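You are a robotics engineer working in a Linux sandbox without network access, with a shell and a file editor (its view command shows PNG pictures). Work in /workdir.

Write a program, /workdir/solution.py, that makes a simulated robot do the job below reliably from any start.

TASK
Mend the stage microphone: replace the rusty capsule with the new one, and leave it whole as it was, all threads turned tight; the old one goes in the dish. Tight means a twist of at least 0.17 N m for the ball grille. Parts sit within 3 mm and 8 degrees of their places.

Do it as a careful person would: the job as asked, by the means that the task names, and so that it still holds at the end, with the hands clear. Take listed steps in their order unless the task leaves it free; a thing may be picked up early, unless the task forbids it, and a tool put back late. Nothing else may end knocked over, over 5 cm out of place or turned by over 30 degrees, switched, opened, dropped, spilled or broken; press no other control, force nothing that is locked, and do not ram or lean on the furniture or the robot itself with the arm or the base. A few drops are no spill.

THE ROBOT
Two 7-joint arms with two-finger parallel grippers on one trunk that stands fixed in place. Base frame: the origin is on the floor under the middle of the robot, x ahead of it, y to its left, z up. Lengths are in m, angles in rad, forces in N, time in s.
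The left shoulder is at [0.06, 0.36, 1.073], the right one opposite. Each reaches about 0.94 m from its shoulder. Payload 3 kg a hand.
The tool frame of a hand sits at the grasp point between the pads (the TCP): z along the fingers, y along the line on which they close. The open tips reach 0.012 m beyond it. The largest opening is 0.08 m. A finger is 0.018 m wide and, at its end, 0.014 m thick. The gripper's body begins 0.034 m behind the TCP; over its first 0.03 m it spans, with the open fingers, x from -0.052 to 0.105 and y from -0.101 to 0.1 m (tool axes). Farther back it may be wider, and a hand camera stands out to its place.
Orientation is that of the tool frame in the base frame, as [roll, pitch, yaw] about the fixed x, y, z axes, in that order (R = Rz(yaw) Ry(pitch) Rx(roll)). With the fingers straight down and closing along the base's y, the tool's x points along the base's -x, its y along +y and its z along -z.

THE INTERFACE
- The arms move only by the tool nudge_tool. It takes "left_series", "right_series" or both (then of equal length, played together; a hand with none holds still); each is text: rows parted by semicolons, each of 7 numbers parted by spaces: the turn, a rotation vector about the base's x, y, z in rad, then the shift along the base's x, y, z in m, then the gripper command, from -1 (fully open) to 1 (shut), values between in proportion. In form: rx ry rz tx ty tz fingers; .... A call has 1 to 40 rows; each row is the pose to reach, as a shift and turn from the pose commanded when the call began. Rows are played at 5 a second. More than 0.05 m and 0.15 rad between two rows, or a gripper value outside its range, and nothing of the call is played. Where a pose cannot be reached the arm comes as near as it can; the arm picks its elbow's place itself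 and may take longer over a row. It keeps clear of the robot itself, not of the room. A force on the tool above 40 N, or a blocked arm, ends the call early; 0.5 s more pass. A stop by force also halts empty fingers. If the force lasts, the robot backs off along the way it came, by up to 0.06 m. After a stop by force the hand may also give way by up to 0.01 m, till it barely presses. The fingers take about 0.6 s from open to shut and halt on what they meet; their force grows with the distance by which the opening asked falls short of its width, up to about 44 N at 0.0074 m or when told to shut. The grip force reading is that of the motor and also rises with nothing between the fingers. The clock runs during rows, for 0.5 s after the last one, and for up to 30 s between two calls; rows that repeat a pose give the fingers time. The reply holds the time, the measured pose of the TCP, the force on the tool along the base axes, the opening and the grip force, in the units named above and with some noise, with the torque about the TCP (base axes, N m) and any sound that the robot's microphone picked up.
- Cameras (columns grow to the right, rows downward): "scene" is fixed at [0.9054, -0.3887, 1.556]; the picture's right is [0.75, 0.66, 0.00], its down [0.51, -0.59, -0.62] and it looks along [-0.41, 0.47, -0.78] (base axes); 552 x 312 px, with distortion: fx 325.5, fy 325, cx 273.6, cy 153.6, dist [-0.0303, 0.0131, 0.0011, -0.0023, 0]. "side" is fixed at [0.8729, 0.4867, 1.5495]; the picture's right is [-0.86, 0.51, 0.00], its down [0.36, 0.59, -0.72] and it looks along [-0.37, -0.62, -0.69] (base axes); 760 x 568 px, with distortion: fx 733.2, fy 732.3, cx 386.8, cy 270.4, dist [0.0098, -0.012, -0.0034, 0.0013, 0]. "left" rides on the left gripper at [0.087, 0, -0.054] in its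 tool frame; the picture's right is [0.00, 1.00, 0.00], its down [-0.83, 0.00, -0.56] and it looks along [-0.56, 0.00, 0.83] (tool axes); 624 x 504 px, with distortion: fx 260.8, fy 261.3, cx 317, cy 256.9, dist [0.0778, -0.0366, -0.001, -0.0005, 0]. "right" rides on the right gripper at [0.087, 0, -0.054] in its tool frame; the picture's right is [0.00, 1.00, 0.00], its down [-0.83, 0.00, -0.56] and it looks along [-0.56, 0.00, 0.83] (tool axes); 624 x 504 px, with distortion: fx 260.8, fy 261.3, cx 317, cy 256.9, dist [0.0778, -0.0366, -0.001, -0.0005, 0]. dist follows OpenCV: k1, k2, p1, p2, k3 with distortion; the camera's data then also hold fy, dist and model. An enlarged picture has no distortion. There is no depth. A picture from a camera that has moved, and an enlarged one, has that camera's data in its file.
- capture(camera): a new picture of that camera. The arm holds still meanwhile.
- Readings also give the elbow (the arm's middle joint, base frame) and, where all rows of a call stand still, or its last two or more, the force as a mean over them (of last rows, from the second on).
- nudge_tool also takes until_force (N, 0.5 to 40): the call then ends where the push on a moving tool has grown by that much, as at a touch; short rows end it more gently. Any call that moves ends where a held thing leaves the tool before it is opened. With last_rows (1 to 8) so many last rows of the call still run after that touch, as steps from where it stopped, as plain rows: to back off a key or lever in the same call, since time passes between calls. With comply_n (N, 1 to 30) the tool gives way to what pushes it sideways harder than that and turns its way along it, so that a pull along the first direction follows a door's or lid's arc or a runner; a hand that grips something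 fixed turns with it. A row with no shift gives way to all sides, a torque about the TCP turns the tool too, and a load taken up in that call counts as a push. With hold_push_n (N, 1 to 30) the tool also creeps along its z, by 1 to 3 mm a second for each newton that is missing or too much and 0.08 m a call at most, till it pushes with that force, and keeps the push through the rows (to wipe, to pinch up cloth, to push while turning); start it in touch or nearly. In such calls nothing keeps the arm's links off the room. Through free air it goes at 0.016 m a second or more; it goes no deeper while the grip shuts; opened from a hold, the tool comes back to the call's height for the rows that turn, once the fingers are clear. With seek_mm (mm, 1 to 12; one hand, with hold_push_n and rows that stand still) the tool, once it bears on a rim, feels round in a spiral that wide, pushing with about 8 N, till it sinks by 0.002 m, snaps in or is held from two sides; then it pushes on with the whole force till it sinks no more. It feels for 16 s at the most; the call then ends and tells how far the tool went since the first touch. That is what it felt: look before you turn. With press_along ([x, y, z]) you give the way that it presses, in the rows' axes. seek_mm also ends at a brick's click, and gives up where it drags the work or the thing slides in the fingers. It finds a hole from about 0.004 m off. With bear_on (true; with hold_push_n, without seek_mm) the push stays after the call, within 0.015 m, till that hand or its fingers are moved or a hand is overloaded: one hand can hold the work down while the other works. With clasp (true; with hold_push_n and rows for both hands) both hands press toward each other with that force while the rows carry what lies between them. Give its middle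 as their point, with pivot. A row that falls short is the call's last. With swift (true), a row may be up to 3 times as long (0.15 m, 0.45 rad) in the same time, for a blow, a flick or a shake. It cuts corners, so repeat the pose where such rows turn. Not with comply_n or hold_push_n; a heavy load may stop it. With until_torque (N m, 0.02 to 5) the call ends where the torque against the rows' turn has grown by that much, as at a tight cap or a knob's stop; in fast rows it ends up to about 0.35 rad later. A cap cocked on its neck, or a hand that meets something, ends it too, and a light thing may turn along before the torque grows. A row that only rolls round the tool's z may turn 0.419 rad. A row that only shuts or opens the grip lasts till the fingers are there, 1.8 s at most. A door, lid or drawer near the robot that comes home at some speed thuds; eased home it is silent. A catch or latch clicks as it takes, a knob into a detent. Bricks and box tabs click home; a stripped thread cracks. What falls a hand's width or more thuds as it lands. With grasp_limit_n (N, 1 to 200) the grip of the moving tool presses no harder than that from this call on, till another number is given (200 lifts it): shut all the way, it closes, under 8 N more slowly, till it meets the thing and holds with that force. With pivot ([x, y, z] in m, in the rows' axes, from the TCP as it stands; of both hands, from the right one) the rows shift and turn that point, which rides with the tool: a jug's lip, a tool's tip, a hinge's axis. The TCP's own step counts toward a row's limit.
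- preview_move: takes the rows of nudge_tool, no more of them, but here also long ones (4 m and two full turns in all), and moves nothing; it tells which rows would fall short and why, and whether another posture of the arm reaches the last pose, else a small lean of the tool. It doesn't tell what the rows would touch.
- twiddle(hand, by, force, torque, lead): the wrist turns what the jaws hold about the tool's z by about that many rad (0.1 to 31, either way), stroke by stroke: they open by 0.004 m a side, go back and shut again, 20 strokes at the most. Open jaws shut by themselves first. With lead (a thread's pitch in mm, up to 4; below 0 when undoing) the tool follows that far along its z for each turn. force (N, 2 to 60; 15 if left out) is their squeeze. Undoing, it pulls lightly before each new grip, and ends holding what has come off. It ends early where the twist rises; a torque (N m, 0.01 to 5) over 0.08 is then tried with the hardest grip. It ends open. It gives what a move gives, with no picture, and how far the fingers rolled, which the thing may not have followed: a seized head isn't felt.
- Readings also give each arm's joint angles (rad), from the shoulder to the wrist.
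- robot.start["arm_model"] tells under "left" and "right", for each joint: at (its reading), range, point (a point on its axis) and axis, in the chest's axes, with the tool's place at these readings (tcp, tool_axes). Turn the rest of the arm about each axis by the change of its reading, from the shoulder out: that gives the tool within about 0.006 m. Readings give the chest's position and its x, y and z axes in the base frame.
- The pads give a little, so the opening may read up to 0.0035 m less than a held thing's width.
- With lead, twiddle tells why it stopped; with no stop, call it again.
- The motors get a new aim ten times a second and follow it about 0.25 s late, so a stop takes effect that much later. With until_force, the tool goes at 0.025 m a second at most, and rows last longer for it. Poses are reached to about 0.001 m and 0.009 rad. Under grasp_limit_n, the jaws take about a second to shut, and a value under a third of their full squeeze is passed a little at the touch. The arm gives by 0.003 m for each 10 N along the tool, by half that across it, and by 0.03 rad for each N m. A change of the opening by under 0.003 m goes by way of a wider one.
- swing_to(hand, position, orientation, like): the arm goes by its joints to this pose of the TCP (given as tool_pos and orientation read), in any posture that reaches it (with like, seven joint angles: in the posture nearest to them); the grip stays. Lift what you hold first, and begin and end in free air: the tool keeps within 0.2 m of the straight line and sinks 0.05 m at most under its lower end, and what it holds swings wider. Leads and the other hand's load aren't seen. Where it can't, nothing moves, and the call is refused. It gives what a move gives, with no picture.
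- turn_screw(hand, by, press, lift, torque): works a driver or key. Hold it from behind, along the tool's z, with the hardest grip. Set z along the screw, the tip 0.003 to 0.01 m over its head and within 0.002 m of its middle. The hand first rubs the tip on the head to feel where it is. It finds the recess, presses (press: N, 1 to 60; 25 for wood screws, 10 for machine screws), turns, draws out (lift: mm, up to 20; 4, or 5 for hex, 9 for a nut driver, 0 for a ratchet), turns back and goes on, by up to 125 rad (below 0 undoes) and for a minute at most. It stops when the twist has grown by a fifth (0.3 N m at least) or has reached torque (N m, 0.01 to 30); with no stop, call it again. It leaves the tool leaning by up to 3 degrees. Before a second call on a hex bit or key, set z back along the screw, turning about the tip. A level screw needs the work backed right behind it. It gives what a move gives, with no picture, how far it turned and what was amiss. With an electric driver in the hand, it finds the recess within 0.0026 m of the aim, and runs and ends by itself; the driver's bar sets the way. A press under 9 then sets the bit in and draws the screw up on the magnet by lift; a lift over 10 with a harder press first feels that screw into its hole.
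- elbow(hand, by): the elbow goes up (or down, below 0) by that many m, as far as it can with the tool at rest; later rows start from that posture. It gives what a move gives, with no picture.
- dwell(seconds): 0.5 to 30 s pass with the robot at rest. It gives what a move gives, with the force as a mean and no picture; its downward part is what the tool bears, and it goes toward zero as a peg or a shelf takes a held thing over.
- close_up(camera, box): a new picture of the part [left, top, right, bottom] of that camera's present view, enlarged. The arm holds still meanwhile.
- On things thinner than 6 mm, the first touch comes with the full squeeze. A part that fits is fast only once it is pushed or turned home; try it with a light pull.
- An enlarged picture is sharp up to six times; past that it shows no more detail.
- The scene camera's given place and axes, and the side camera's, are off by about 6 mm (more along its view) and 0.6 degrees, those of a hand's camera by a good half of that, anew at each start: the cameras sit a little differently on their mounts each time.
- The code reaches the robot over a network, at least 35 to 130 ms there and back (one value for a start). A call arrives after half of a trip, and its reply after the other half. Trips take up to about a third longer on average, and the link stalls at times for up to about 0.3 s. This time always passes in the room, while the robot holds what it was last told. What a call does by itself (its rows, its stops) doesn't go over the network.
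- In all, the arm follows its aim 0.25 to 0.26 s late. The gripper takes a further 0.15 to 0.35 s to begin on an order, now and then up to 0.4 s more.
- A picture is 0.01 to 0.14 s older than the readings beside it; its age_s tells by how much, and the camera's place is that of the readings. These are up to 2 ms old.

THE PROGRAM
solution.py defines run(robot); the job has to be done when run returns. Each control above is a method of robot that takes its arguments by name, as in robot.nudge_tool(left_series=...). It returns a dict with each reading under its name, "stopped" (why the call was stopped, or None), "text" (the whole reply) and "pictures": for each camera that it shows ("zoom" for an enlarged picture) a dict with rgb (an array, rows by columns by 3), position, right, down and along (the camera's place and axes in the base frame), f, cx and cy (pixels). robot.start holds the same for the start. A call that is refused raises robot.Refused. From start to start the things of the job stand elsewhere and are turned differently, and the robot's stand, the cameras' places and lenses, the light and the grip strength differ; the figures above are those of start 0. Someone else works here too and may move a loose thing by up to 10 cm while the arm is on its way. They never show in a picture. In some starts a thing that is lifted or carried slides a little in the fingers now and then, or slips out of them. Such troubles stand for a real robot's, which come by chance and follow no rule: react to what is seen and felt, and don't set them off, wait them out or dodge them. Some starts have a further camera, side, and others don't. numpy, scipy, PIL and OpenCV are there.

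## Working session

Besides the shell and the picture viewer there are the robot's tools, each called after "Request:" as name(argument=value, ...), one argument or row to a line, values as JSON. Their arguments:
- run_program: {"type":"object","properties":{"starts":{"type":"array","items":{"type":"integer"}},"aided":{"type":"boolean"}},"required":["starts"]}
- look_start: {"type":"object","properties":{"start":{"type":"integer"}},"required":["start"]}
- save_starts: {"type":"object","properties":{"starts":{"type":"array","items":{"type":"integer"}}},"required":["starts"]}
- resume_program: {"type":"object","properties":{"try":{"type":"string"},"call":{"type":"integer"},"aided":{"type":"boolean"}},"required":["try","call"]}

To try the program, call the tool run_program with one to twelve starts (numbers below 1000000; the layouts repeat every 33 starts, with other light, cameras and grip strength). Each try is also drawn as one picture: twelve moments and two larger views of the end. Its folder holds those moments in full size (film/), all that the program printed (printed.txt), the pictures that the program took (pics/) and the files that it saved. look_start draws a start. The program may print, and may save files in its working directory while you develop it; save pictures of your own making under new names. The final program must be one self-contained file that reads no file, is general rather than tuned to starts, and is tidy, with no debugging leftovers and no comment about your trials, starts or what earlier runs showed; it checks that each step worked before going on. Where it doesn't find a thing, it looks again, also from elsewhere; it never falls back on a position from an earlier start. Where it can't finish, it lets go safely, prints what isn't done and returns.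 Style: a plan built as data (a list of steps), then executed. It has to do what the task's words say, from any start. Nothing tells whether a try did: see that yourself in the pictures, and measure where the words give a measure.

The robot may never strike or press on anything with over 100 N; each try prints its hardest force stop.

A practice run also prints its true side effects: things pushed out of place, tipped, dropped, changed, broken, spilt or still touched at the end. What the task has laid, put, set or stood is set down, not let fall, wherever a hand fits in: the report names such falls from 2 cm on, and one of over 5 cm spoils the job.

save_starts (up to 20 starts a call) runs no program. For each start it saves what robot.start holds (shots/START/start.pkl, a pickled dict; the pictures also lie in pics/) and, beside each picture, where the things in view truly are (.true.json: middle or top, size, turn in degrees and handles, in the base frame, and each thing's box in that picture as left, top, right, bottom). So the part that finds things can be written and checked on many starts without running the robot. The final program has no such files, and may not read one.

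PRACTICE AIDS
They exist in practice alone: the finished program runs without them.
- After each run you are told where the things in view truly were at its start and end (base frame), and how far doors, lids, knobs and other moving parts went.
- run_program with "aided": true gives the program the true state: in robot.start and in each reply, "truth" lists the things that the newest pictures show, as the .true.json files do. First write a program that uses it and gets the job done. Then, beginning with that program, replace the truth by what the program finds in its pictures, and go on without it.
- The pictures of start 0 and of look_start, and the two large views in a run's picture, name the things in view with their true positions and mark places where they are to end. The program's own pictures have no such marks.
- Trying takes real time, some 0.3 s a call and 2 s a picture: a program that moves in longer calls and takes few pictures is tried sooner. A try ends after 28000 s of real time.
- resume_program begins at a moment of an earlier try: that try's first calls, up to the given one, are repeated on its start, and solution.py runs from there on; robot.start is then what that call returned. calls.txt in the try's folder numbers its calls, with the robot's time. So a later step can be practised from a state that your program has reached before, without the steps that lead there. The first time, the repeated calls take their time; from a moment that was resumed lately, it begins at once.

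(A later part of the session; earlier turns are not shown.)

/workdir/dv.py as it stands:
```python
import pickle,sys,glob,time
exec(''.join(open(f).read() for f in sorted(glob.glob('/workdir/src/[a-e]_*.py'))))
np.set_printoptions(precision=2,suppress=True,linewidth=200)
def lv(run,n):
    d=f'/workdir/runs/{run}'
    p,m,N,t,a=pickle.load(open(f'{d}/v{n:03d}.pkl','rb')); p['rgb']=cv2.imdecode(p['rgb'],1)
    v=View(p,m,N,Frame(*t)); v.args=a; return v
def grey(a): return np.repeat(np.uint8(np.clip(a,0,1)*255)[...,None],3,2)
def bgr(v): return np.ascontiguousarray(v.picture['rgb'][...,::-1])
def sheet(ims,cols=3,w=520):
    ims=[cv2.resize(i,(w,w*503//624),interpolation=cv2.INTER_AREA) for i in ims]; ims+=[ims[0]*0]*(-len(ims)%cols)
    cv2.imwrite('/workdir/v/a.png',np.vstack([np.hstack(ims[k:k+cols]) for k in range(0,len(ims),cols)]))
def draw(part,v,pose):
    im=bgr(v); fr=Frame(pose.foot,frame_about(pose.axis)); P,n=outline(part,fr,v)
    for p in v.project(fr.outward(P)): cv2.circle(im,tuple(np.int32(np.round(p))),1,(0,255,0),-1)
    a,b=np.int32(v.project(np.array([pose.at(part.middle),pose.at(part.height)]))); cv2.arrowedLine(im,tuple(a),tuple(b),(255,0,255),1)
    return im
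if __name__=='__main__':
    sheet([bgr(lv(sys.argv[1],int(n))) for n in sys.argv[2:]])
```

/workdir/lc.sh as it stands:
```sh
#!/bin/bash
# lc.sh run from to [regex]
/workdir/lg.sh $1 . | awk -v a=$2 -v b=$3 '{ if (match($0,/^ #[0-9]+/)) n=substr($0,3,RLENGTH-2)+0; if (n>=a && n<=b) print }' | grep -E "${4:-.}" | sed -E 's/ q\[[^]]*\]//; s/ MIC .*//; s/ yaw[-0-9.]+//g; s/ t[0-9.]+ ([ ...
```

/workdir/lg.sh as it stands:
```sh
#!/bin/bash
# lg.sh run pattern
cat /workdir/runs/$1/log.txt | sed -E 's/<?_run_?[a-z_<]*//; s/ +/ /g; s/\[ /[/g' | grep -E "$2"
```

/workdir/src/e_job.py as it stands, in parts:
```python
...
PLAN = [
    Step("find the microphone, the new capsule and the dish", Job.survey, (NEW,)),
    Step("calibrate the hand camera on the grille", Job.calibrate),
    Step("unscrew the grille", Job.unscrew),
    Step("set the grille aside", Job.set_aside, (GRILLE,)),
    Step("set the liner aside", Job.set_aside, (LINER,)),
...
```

Request:
run_program(
  starts=[27,28,29,30,31,32],
  aided=true,
)

```text
start 27: the program ran to its end; ended at 510 s after 392 calls; force stops 0; side effects: sm rusty on the floor; sm rusty was dropped, not set down; picture: runs/028_start27/film.png
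truly, at the start (base frame, m): stage microphone handle middle [0.718, 0.098, 0.82], turned -90.0 degrees; new capsule middle [0.765, -0.008, 0.766], turned 9.0 degrees; ball grille middle [0.718, 0.098, 0.907], turned -90.0 degrees; scrap top [0.732, -0.115, 0.754], turned 81.0 degrees; dish middle [0.732, -0.115, 0.761], turned 81.0 degrees
truly, at the end (base frame, m): stage microphone handle middle [0.718, 0.098, 0.82], turned -90.0 degrees; new capsule middle [0.765, -0.008, 0.766], turned 9.0 degrees; foam liner middle [0.719, 0.349, 0.764], turned -1.0 degrees; ball grille middle [0.71, 0.25, 0.777], turned -31.0 degrees; rusty capsule middle [0.461, 0.397, 0.012], turned 151.0 degrees; scrap top [0.732, -0.115, 0.754], turned 81.0 degrees
truly, parts that move: charger switch turns from -12 (shut) to 12 (open) degrees: -12 at the start, -12 to -12 on the way, -12 at the end; second spring contact slides from 0 (shut) to 4 (open) mm: -0 at the start, -0 to -0 on the way, -0 at the end; first spring contact slides from 0 (shut) to 4 (open) mm: -0 at the start, -0 to -0 on the way, -0 at the end; top drawer unit drawer slides from 0 (shut) to 405 (open) mm: 0 at the start, 0 to 0 on the way, 0 at the end; dock switch turns from -12 (shut) to 12 (open) degrees: -12 at the start, -12 to -12 on the way, -12 at the end
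#98 While trying to set the liner aside: TEST DROP of the foam liner.
#141 While trying to put the rusty capsule in the dish: TEST DROP of the rusty capsule.
#180 While trying to put the rusty capsule in the dish: not found: rusty capsule.
#219 While trying to put the rusty capsule in the dish: not found: rusty capsule.
#258 While trying to put the rusty capsule in the dish: not found: rusty capsule.
#308 While trying to put the rusty capsule in the dish: not found: rusty capsule.
#363 While trying to put the rusty capsule in the dish: the place to look at is outside the picture.
#388 While trying to put the rusty capsule in the dish: the place to look at is outside the picture.
#392 Not done: put the rusty capsule in the dish; plug the new capsule in; put the liner back; put the grille back; screw the grille tight; see that the rusty capsule is still in the dish; draw the hands back.

start 28: the program ran to its end; ended at 583 s after 328 calls; force stops 0; side effects: sm rusty was dropped, not set down; picture: runs/028_start28/film.png
truly, at the start (base frame, m): stage microphone handle middle [0.627, 0.117, 0.82], turned -95.0 degrees; new capsule middle [0.76, 0.001, 0.766], turned 158.0 degrees; ball grille middle [0.627, 0.117, 0.907], turned -95.0 degrees; scrap top [0.621, -0.065, 0.754], turned 162.0 degrees; dish middle [0.621, -0.065, 0.761], turned 162.0 degrees; guitar pick middle [0.819, -0.069, 0.751], turned -90.0 degrees; tin lid middle [0.85, 0.01, 0.778], turned -90.0 degrees; guitar pick middle [0.863, -0.115, 0.751], turned -40.0 degrees; pick tin middle [0.85, 0.01, 0.765], turned -90.0 degrees; guitar pick middle [0.909, -0.072, 0.751], turned 10.0 degrees
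truly, at the end (base frame, m): stage microphone handle middle [0.627, 0.117, 0.82], turned -95.0 degrees; new capsule middle [0.76, 0.001, 0.766], turned 158.0 degrees; foam liner middle [0.71, 0.299, 0.764], turned -63.0 degrees; ball grille middle [0.771, 0.106, 0.777], turned 69.0 degrees; rusty capsule middle [0.613, 0.015, 0.762], turned 62.0 degrees; scrap top [0.619, -0.064, 0.754], turned 163.0 degrees
truly, parts that move: charger switch turns from -12 (shut) to 12 (open) degrees: -12 at the start, -12 to -12 on the way, -12 at the end; second spring contact slides from 0 (shut) to 4 (open) mm: -0 at the start, -0 to -0 on the way, -0 at the end; first spring contact slides from 0 (shut) to 4 (open) mm: -0 at the start, -0 to -0 on the way, -0 at the end; top drawer unit drawer slides from 0 (shut) to 405 (open) mm: 0 at the start, 0 to 0 on the way, 0 at the end
#90 While trying to set the liner aside: TEST DROP of the foam liner.
#135 While trying to put the rusty capsule in the dish: TEST DROP of the rusty capsule.
#162 While trying to put the rusty capsule in the dish: the hand met something on its way to the rusty capsule.
#190 While trying to put the rusty capsule in the dish: the hand met something on its way to the rusty capsule.
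#218 While trying to put the rusty capsule in the dish: the hand met something on its way to the rusty capsule.
#246 While trying to put the rusty capsule in the dish: the hand met something on its way to the rusty capsule.
#273 While trying to put the rusty capsule in the dish: the hand met something on its way to the rusty capsule.
#323 While trying to put the rusty capsule in the dish: the hand met something on its way to the rusty capsule.
#328 Not done: put the rusty capsule in the dish; plug the new capsule in; put the liner back; put the grille back; screw the grille tight; see that the rusty capsule is still in the dish; draw the hands back.

start 29: the program ran to its end; ended at 937 s after 543 calls; force stops 0; side effects: none; picture: runs/028_start29/film.png
truly, at the start (base frame, m): stage microphone handle middle [0.7, 0.214, 0.82], turned -61.0 degrees; new capsule middle [0.658, -0.011, 0.766], turned 150.0 degrees; ball grille middle [0.7, 0.214, 0.907], turned -61.0 degrees; scrap top [0.568, 0.023, 0.754], turned 7.0 degrees; dish middle [0.568, 0.023, 0.761], turned 7.0 degrees
truly, at the end (base frame, m): stage microphone handle middle [0.701, 0.214, 0.82], turned -60.0 degrees; new capsule middle [0.701, 0.214, 0.897], turned -102.0 degrees; ball grille middle [0.701, 0.214, 0.907], turned -25.0 degrees; rusty capsule middle [0.564, 0.019, 0.766], turned 57.0 degrees; scrap top [0.568, 0.023, 0.754], turned 7.0 degrees
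truly, parts that move: charger switch turns from -12 (shut) to 12 (open) degrees: -12 at the start, -12 to -12 on the way, -12 at the end; second spring contact slides from 0 (shut) to 4 (open) mm: -0 at the start, -0 to -0 on the way, -0 at the end; first spring contact slides from 0 (shut) to 4 (open) mm: -0 at the start, -0 to -0 on the way, -0 at the end; copy button slides from 0 (shut) to 2 (open) mm: -0 at the start, -0 to -0 on the way, -0 at the end; top drawer unit drawer slides from 0 (shut) to 405 (open) mm: 0 at the start, 0 to 0 on the way, 0 at the end
#91 While trying to set the liner aside: TEST DROP of the foam liner.
#136 While trying to put the rusty capsule in the dish: TEST DROP of the rusty capsule.
#183 While trying to plug the new capsule in: TEST DROP of the new capsule.
#234 While trying to plug the new capsule in: not found: new capsule.
#287 While trying to plug the new capsule in: not found: new capsule.
#426 While trying to put the grille back: TEST DROP of the ball grille.
#519 The ball grille was tightened with 0.57 N m.
#543 The microphone is mended, and the rusty capsule is in the dish.

start 30: the program ran to its end; ended at 1070 s after 660 calls; force stops 0; side effects: none; picture: runs/028_start30/film.png
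truly, at the start (base frame, m): stage microphone handle middle [0.833, 0.325, 0.82], turned -89.0 degrees; new capsule middle [0.803, 0.107, 0.766], turned -171.0 degrees; ball grille middle [0.833, 0.325, 0.907], turned -89.0 degrees; scrap top [0.84, 0.005, 0.754], turned -90.0 degrees
truly, at the end (base frame, m): stage microphone handle middle [0.832, 0.325, 0.82], turned -89.0 degrees; new capsule middle [0.832, 0.325, 0.897], turned 174.0 degrees; foam liner middle [0.831, 0.325, 0.903], turned -102.0 degrees; ball grille middle [0.745, 0.201, 0.777], turned -78.0 degrees; rusty capsule middle [0.824, 0.013, 0.77], turned 25.0 degrees; scrap top [0.84, 0.005, 0.754], turned -90.0 degrees
truly, parts that move: charger switch turns from -12 (shut) to 12 (open) degrees: -12 at the start, -12 to -12 on the way, -12 at the end; second spring contact slides from 0 (shut) to 4 (open) mm: -0 at the start, -0 to -0 on the way, -0 at the end; first spring contact slides from 0 (shut) to 4 (open) mm: -0 at the start, -0 to -0 on the way, -0 at the end; copy button slides from 0 (shut) to 2 (open) mm: -0 at the start, -0 to -0 on the way, -0 at the end; top drawer unit drawer slides from 0 (shut) to 405 (open) mm: 0 at the start, 0 to 0 on the way, 0 at the end
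#92 While trying to set the liner aside: TEST DROP of the foam liner.
#134 While trying to put the rusty capsule in the dish: TEST DROP of the rusty capsule.
#178 While trying to plug the new capsule in: the new capsule is not where it was.
#191 While trying to plug the new capsule in: TEST DROP of the new capsule.
#257 While trying to put the grille back: TEST DROP of the ball grille.
#350 While trying to put the grille back: the ball grille did not go on.
#413 While trying to put the grille back: the ball grille did not go on.
#473 While trying to put the grille back: the ball grille did not go on.
#533 While trying to put the grille back: the ball grille did not go on.
#594 While trying to put the grille back: the ball grille did not go on.
#657 While trying to put the grille back: the ball grille did not go on.
#660 Not done: put the grille back; screw the grille tight; see that the rusty capsule is still in the dish; draw the hands back.

start 31: the program ran to its end; ended at 773 s after 451 calls; force stops 0; side effects: none; picture: runs/028_start31/film.png
truly, at the start (base frame, m): stage microphone handle middle [0.697, 0.234, 0.82], turned -98.0 degrees; new capsule middle [0.777, 0.054, 0.766], turned 3.0 degrees; ball grille middle [0.697, 0.234, 0.907], turned -98.0 degrees; scrap top [0.74, -0.045, 0.754], turned -90.0 degrees
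truly, at the end (base frame, m): stage microphone handle middle [0.697, 0.234, 0.82], turned -98.0 degrees; new capsule middle [0.698, 0.234, 0.897], turned -72.0 degrees; foam liner middle [0.698, 0.234, 0.903], turned -160.0 degrees; ball grille middle [0.709, 0.387, 0.776], turned 104.0 degrees; rusty capsule middle [0.742, -0.046, 0.766], turned -120.0 degrees; scrap top [0.74, -0.045, 0.754], turned -90.0 degrees
truly, parts that move: charger switch turns from -12 (shut) to 12 (open) degrees: -12 at the start, -12 to -12 on the way, -12 at the end; second spring contact slides from 0 (shut) to 4 (open) mm: -0 at the start, -0 to -0 on the way, -0 at the end; first spring contact slides from 0 (shut) to 4 (open) mm: -0 at the start, -0 to -0 on the way, -0 at the end; copy button slides from 0 (shut) to 2 (open) mm: -0 at the start, -0 to -0 on the way, -0 at the end; top drawer unit drawer slides from 0 (shut) to 405 (open) mm: 0 at the start, 0 to 0 on the way, 0 at the end
#90 While trying to set the liner aside: TEST DROP of the foam liner.
#135 While trying to put the rusty capsule in the dish: TEST DROP of the rusty capsule.
#184 While trying to plug the new capsule in: TEST DROP of the new capsule.
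#265 While trying to put the grille back: TEST DROP of the ball grille.
#297 While trying to put the grille back: the ball grille is sliding out of the fingers.
#387 While trying to put the grille back: the ball grille found nothing to stand on.
#399 While trying to put the grille back: not found: dish.
#413 While trying to put the grille back: not found: dish.
#426 While trying to put the grille back: not found: dish.
#440 While trying to put the grille back: not found: dish.
#451 Not done: put the grille back; screw the grille tight; see that the rusty capsule is still in the dish; draw the hands back.

start 32: the program ran to its end; ended at 596 s after 340 calls; force stops 0; side effects: none; picture: runs/028_start32/film.png
truly, at the start (base frame, m): stage microphone handle middle [0.745, 0.216, 0.82], turned -86.0 degrees; new capsule middle [0.619, 0.087, 0.766], turned 152.0 degrees; ball grille middle [0.745, 0.216, 0.907], turned -86.0 degrees; scrap top [0.69, -0.045, 0.754], turned -90.0 degrees; dish middle [0.69, -0.045, 0.761], turned -90.0 degrees
truly, at the end (base frame, m): stage microphone handle middle [0.747, 0.216, 0.82], turned -89.0 degrees; new capsule middle [0.747, 0.217, 0.897], turned 162.0 degrees; ball grille middle [0.747, 0.216, 0.907], turned 107.0 degrees; rusty capsule middle [0.691, -0.047, 0.77], turned -98.0 degrees; scrap top [0.69, -0.045, 0.754], turned -90.0 degrees
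truly, parts that move: charger switch turns from -12 (shut) to 12 (open) degrees: -12 at the start, -12 to -12 on the way, -12 at the end; first spring contact slides from 0 (shut) to 4 (open) mm: -0 at the start, -0 to -0 on the way, -0 at the end; second spring contact slides from 0 (shut) to 4 (open) mm: -0 at the start, -0 to -0 on the way, -0 at the end; copy button slides from 0 (shut) to 2 (open) mm: -0 at the start, -0 to -0 on the way, -0 at the end; dock switch turns from -12 (shut) to 12 (open) degrees: -12 at the start, -12 to -12 on the way, -12 at the end; top drawer unit drawer slides from 0 (shut) to 405 (open) mm: 0 at the start, 0 to 0 on the way, 0 at the end
#89 While trying to set the liner aside: TEST DROP of the foam liner.
#135 While trying to put the rusty capsule in the dish: TEST DROP of the rusty capsule.
#184 While trying to plug the new capsule in: TEST DROP of the new capsule.
#250 While trying to put the grille back: TEST DROP of the ball grille.
#334 The ball grille was tightened with 0.45 N m.
#340 The microphone is mended, and the rusty capsule is in the dish.
```

```bash
cd /workdir && cat > ex.sh <<'E'
#!/bin/bash
/workdir/lc.sh $1 ${2:-0} ${3:-9999} "${4:-EXAM|PLAN}" | sed -E 's/ cpu.*//; s/capsule//; s/foam//; s/ball//; s/ Mz[-0-9.]+//; s/\{[^}]*\}//; s/ +/ /g'
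E
chmod +x ex.sh; grep -c ELBOW runs/028*/log.txt; grep -l 'leant' runs/028*/log.txt; echo == 28; ./ex.sh 028_start28 135 330 'EXAM|PLAN|move<pick'; echo == 29;  ./ex.sh 028_start29 183 460; echo == 30; ./ex.sh 028_start30 257 350 'EXAM|PLAN|MEASURE [^s]|move<feel' | head -24; echo == 31; ./ex.sh 028_start31 265 400 'EXAM|PLAN|MEASURE [^s]|shut|move<lift|move<set' | cut -c1-150 | awk 'NR<16 || NR>29'
```

```text
runs/028_start27/log.txt:3
runs/028_start28/log.txt:6
runs/028_start29/log.txt:25
runs/028_start30/log.txt:1
runs/028_start31/log.txt:4
runs/028_start32/log.txt:4
== 28
 EXAMINE rusty views 58 63 [610.74 11.33 762.03] [-0.84 0.54 -0.01] tilt91 TRUE [612. 12. 762.] z0.748 tilt90
 PLAN rusty left in_hand [0. 1. 0.] lean1 camz-0.00 direct True cost2.8 5.3
 #162 l move<pick<fetch<discard n14 p[610.7 12.6 784. ] err[-0.39 1.01 16.23] F[0.7 0.7 0.2] w0.0438 
 EXAMINE rusty views 76 81 [610.34 10.77 761.29] [-0.84 0.54 -0. ] tilt90 TRUE [611. 11. 762.] z0.748 tilt90
 PLAN rusty left in_hand [0.94 0. 0.34] lean20 camz0.34 direct True cost4.5 7.5
 #190 l move<pick<fetch<discard n14 p[612.8 9.3 781.5] err[4.75 -3.11 11.11] F[0.4 0.9 1. ] w0.0341 
 EXAMINE rusty views 94 99 [610.63 11.8 762.07] [-0.86 0.51 -0.01] tilt90 TRUE [612. 12. 762.] z0.748 tilt90
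 PLAN rusty left in_hand [0. 1. 0.] lean0 camz-0.00 direct True cost5.8 8.2
 #218 l move<pick<fetch<discard n15 p[611.1 11.8 784. ] err[-0.01 -0.34 16.17] F[0.4 0.9 0.9] w0.0439 
 EXAMINE rusty views 112 117 [610.7 11.63 762.2 ] [-0.86 0.51 -0.02] tilt91 TRUE [612. 12. 762.] z0.748 tilt90
 PLAN rusty left in_hand [1. 0. 0.] lean1 camz-0.02 direct True cost7.2 9.7
 #246 l move<pick<fetch<discard n14 p[607.1 13.5 784.4] err[-0.2 -0.28 16.45] F[-0.9 0. 1.5] w0.0335 
 EXAMINE rusty views 130 135 [610.84 11.77 761.86] [-0.86 0.5 -0.02] tilt91 TRUE [612. 12. 762.] z0.748 tilt90
 PLAN rusty left in_hand [-0. -1. -0.] lean45 camz0.71 direct True cost8.3 10.8
 #273 l move<pick<fetch<discard n15 p[604.5 -4.6 786.4] err[-6.83 -17.27 18.67] F[0.8 -0.1 -0.1] w0.0445 
 EXAMINE rusty views 148 153 [611.23 12.85 761.84] [-0.88 0.47 -0.02] tilt91 TRUE [612. 13. 762.] z0.748 tilt90
 PLAN rusty right in_hand [0.64 0. 0.77] lean49 camz0.76 direct True cost8.5 11.8
 EXAMINE rusty views 154 165 [611.66 14.02 757.17] [-0.88 0.47 0. ] tilt90 TRUE [612. 13. 762.] z0.748 tilt90
 #323 r move<pick<fetch<discard n14 p[619. 10. 781.1] err[12.65 -7.16 10.09] F[0.2 0.4 3.2] w0.0337 
== 29
 EXAMINE new views 83 88 [713. -60.27 767.87] [-0.01 0.01 1. ] tilt1 TRUE [716. -67. 767.] z0.75 tilt180
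 EXAMINE new views 100 105 [711.99 -62.32 766.69] [-0.01 0. 1. ] tilt0 TRUE [716. -67. 767.] z0.75 tilt180
 EXAMINE new views 119 124 [712.64 -59.94 768.55] [0. 0.01 1. ] tilt0 TRUE [716. -67. 767.] z0.75 tilt180
 EXAMINE new views 136 141 [711.42 -61.87 767.53] [0. -0.01 1. ] tilt1 TRUE [716. -67. 767.] z0.75 tilt180
 EXAMINE new views 155 160 [716.98 -67.85 766.56] [-0. -0. -1.] tilt180 TRUE [716. -67. 767.] z0.75 tilt180
 PLAN new right in_hand [-0.77 0. 0.64] lean50 camz0.77 direct False cost2.1 9.0
 EXAMINE new views 161 172 [716.04 -67.46 772.29] [-0. 0. -1.] tilt180 TRUE [716. -67. 767.] z0.75 tilt180
 PLAN new left in_hand [0.94 0. -0.34] lean20 camz-0.34 direct True cost3.4 6.1
 PLAN new left in_hand [-0. 0. -1.] lean0 camz0.00 direct True cost1.3 1.3
 PLAN liner left in_hand [-0. 0. -1.] lean0 camz0.00 direct True cost1.4 3.9
 PLAN grille left in_hand [-0. 0. -1.] lean0 camz0.00 direct True cost1.4 2.3
 EXAMINE grille views 203 208 [698.5 304.06 776.62] [0. 0. 1.] tilt0 TRUE [698. 305. 777.] z0.75 tilt0
 PLAN grille left in_hand [0.34 0. -0.94] lean20 camz0.34 direct True cost0.6 1.8
== 30
 EXAMINE grille views 111 116 [729.9 456.52 774.76] [0.49 -0.48 0.73] tilt43 TRUE [730. 456. 777.] z0.735 tilt138
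 PLAN grille left in_hand [-0.34 0. -0.94] lean23 camz0.39 direct True cost1.1 2.0
 MEASURE inspect<pick<fetch<set_aside<mount grille [730.01 456.46 775.24] z755.6 tilt43.5 TRUE [730. 456. 777.] z0.735 tilt138
 MEASURE measure_load<has_slid<lift<pick<fetch<set_as grille [730.35 456.53 794.18] z774.5 tilt43.2 TRUE [730. 455. 796.] z0.756 tilt137
 MEASURE measure_load<set_down<set_aside<mount grille [753.1 194.62 836.55] z809.5 tilt0.5 TRUE [752. 195. 839.] z0.812 tilt180
 PLAN grille left in_hand [-0. 0. -1.] lean0 camz0.00 direct True cost0.8 1.7
 MEASURE inspect<pick<fetch<mount grille [751.49 195.67 774.81] z747.9 tilt3.3 TRUE [751. 196. 777.] z0.75 tilt180
 MEASURE measure_load<has_slid<lift<pick<fetch<mount grille [751.26 195.98 794.12] z767.1 tilt0.6 TRUE [751. 196. 797.] z0.77 tilt180
 MEASURE inspect<feel_onto_seat<<genexpr><mount liner [834.08 325.28 903.08] z888.5 tilt0.0 TRUE [833. 326. 904.] z0.889 tilt0
 MEASURE measure_load<feel_onto_seat<<genexpr><mount grille None TRUE [834. 326. 993.] z0.966 tilt179
 #306 l move<feel_onto_seat<<genexpr><mount n7 p[834.5 325.6 947.3] err[0. 0.27 0.32] F[-0.1 -0.2 -0.3] w0.0503 [834. 326. 952.] z0.925 tilt179
 #307 l move<feel_onto_seat<<genexpr><mount n20 p[834.7 325.3 939.9] err[0.2 -0.05 22.57] F[-0.3 0.8 -0.6] w0.0503 [834. 325. 945.] z0.918 tilt179
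 MEASURE measure_load<feel_onto_seat<<genexpr><mount grille None TRUE [834. 325. 945.] z0.918 tilt179
 #309 l move<feel_onto_seat<<genexpr><mount n3 p[834.4 325.2 943. ] err[-0.1 -0.13 0.1 ] F[0. -0.1 -0.2] w0.0503 [834. 325. 948.] z0.92 tilt179
 #310 l move<feel_onto_seat<<genexpr><mount n20 p[834.6 325.1 939.9] err[0.1 -0.23 26.94] F[-0.1 0.4 0.9] w0.0503 [834. 325. 945.] z0.918 tilt179
 MEASURE measure_load<feel_onto_seat<<genexpr><mount grille None TRUE [834. 325. 945.] z0.917 tilt179
 #312 l move<feel_onto_seat<<genexpr><mount n3 p[835.8 325.8 942.6] err[0.4 0.47 -0.3 ] F[0.4 -0.2 -0.5] w0.0503 [835. 326. 947.] z0.92 tilt179
 #313 l move<feel_onto_seat<<genexpr><mount n20 p[835.8 325.7 939.8] err[0.4 0.37 26.84] F[-1. 0.1 -1. ] w0.0503 [835. 326. 945.] z0.918 tilt179
 MEASURE measure_load<feel_onto_seat<<genexpr><mount grille [835.41 325.19 942.05] z915.0 tilt0.8 TRUE [835. 326. 945.] z0.918 tilt179
 #315 l move<feel_onto_seat<<genexpr><mount n3 p[834.7 326.9 942.7] err[0.2 0.21 0.12] F[-0.6 -0.6 -0.5] w0.0503 [834. 327. 948.] z0.921 tilt180
 #316 l move<feel_onto_seat<<genexpr><mount n20 p[834.6 326.5 939.7] err[0.1 -0.19 26.99] F[0.4 -0.4 0.8] w0.0503 [834. 327. 945.] z0.918 tilt180
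 MEASURE measure_load<feel_onto_seat<<genexpr><mount grille None TRUE [834. 327. 945.] z0.918 tilt180
 #318 l move<feel_onto_seat<<genexpr><mount n3 p[833.9 325.7 943.1] err[0.3 -0.09 0.4 ] F[-0.1 -1. -0.7] w0.0503 [833. 326. 948.] z0.921 tilt180
 #319 l move<feel_onto_seat<<genexpr><mount n20 p[833.8 325.8 939.9] err[0.2 0.01 27.16] F[-0.7 0.4 0.6] w0.0503 [833. 326. 945.] z0.918 tilt180
== 31
 EXAMINE grille views 112 117 [815.78 346.04 773.5 ] [0.5 -0.13 0.85] tilt31 TRUE [816. 347. 776.] z0.736 tilt151
 PLAN grille left in_hand [-0.5 0. -0.87] lean1 camz0.02 direct True cost0.2 0.9
 MEASURE inspect<pick<fetch<set_aside<mount grille [815.42 346.2 774.47] z750.7 tilt28.4 TRUE [816. 347. 776.] z0.736 tilt151
 #292 l shut<pick<fetch<set_aside<mount n1 p[814.1 346.5 774.4] err[-0.14 0.02 0. ] F[0. 0.3 0.3] w0.0504 
 #293 l move<lift<pick<fetch<set_aside<mount n9 p[813.7 346.2 793.8] err[-0.54 -0.28 -0.6 ] F[0.3 -0.7 -0.1] w0.0504 [816. 346. 796.] z0.755 tilt151
 MEASURE measure_load<has_slid<lift<pick<fetch<set_as grille [824.36 344.81 785.06] z762.4 tilt32.8 TRUE [816. 346. 796.] z0.755 tilt151
 #295 l move<lift<pick<fetch<set_aside<mount n10 p[814.1 346.4 774.4] err[-0.14 -0.08 3. ] F[0.1 -0.1 0.3] w0.0504 [816. 346. 776.] z0.736 tilt151
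 EXAMINE grille views 130 135 [815.86 346.45 773.54] [0.5 -0.08 0.86] tilt31 TRUE [816. 347. 776.] z0.736 tilt151
 PLAN grille left in_hand [-0.5 0. -0.87] lean8 camz-0.00 direct True cost0.2 1.0
 MEASURE inspect<pick<fetch<set_aside<mount grille [815.52 346.37 774.89] z751.1 tilt28.1 TRUE [816. 347. 776.] z0.736 tilt151
 #323 l shut<pick<fetch<set_aside<mount n1 p[814.7 347.5 774.1] err[0.24 0.55 -0. ] F[-0.3 0.3 -0.2] w0.0504 
 #324 l move<lift<pick<fetch<set_aside<mount n9 p[814.3 347.2 794.2] err[-0.16 0.25 0.1 ] F[0. -0.6 -1.7] w0.0504 [816. 347. 796.] z0.755 tilt150
 MEASURE measure_load<has_slid<lift<pick<fetch<set_as grille [815.54 345.86 794.43] z770.7 tilt28.6 TRUE [816. 347. 796.] z0.755 tilt150
 MEASURE measure_load<set_down<set_aside<mount grille None TRUE [720. 383. 839.] z0.812 tilt179
 #330 l move<set_down<set_aside<mount n13 p[721.1 384.7 782.9] err[0.47 0.78 0.75] F[-0.4 0.5 -1. ] w0.0504 [720. 384. 785.] z0.758 tilt179
 MEASURE measure_load<feel_onto_seat<<genexpr><mount grille [727.14 222.65 978.13] z951.7 tilt11.6 TRUE [725. 224. 986.] z0.959 tilt179
 MEASURE measure_load<feel_onto_seat<<genexpr><mount grille None TRUE [694. 235. 945.] z0.914 tilt169
 MEASURE measure_load<feel_onto_seat<<genexpr><mount grille None TRUE [695. 236. 945.] z0.914 tilt169
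 MEASURE measure_load<feel_onto_seat<<genexpr><mount grille None TRUE [695. 235. 945.] z0.914 tilt169
 MEASURE measure_load<feel_onto_seat<<genexpr><mount grille None TRUE [694. 236. 945.] z0.914 tilt169
 MEASURE measure_load<feel_onto_seat<<genexpr><mount grille None TRUE [694. 235. 945.] z0.914 tilt169
 MEASURE measure_load<set_down<set_aside<mount grille None TRUE [715. 384. 844.] z0.811 tilt167
 #386 l move<set_down<set_aside<mount n13 p[715.4 385. 787.5] err[0.08 0.32 -0.56] F[0.1 -0.4 -0.6] w0.0499 [716. 385. 789.] z0.756 tilt167
 #387 l move<set_down<set_aside<mount n14 p[716.5 384.9 776. ] err[1.18 0.22 -0.06] F[0.2 -0.7 0.9] w0.0499 [717. 385. 777.] z0.745 tilt167
```

```bash
cd /workdir && ./lc.sh 028_start31 387 399 'look'; ./lc.sh 028_start27 136 141 '>>|open|move<lift'; cat > t_c.py <<'E'
from dv import *
ims=[bgr(lv('028_start28',n)) for n in (60,61)]+[bgr(lv('028_start29',n)) for n in (83,85,87)]+[bgr(lv('028_start30',n)) for n in (111,113,115)]+[bgr(lv('028_start31',n)) for n in (112,114)]+[bgr(lv('028_start29',n)) for n in (203,)]+[bgr(lv('026_start17',n)) for n in (31,33,35,54)]
sheet(ims,5,340)
E
python t_c.py
```

```text
 #389 view 156 left look
 #390 view 157 right look
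 #393 view 158 left look
 #394 view 159 right look
 #398 view 160 left look
 #399 view 161 right look
 #138 l move<lift<pick<fetch<discard n8 p[717.6 96. 921.6] err[0.2 -0.36 -0.39] F[0. 0.8 0.2] Mz0.0 w0.0234 [717. 96. 913.] z0.896 tilt0
 >> nudge_tool heard: thud
 >> nudge_tool heard: thud, thud, thud
 #141 l open<_travel<discard n1 p[713.4 -13.8 995.3] err[0.16 0.54 0.15] F[-0.4 0.2 0.5] Mz0.03 w0.034
```

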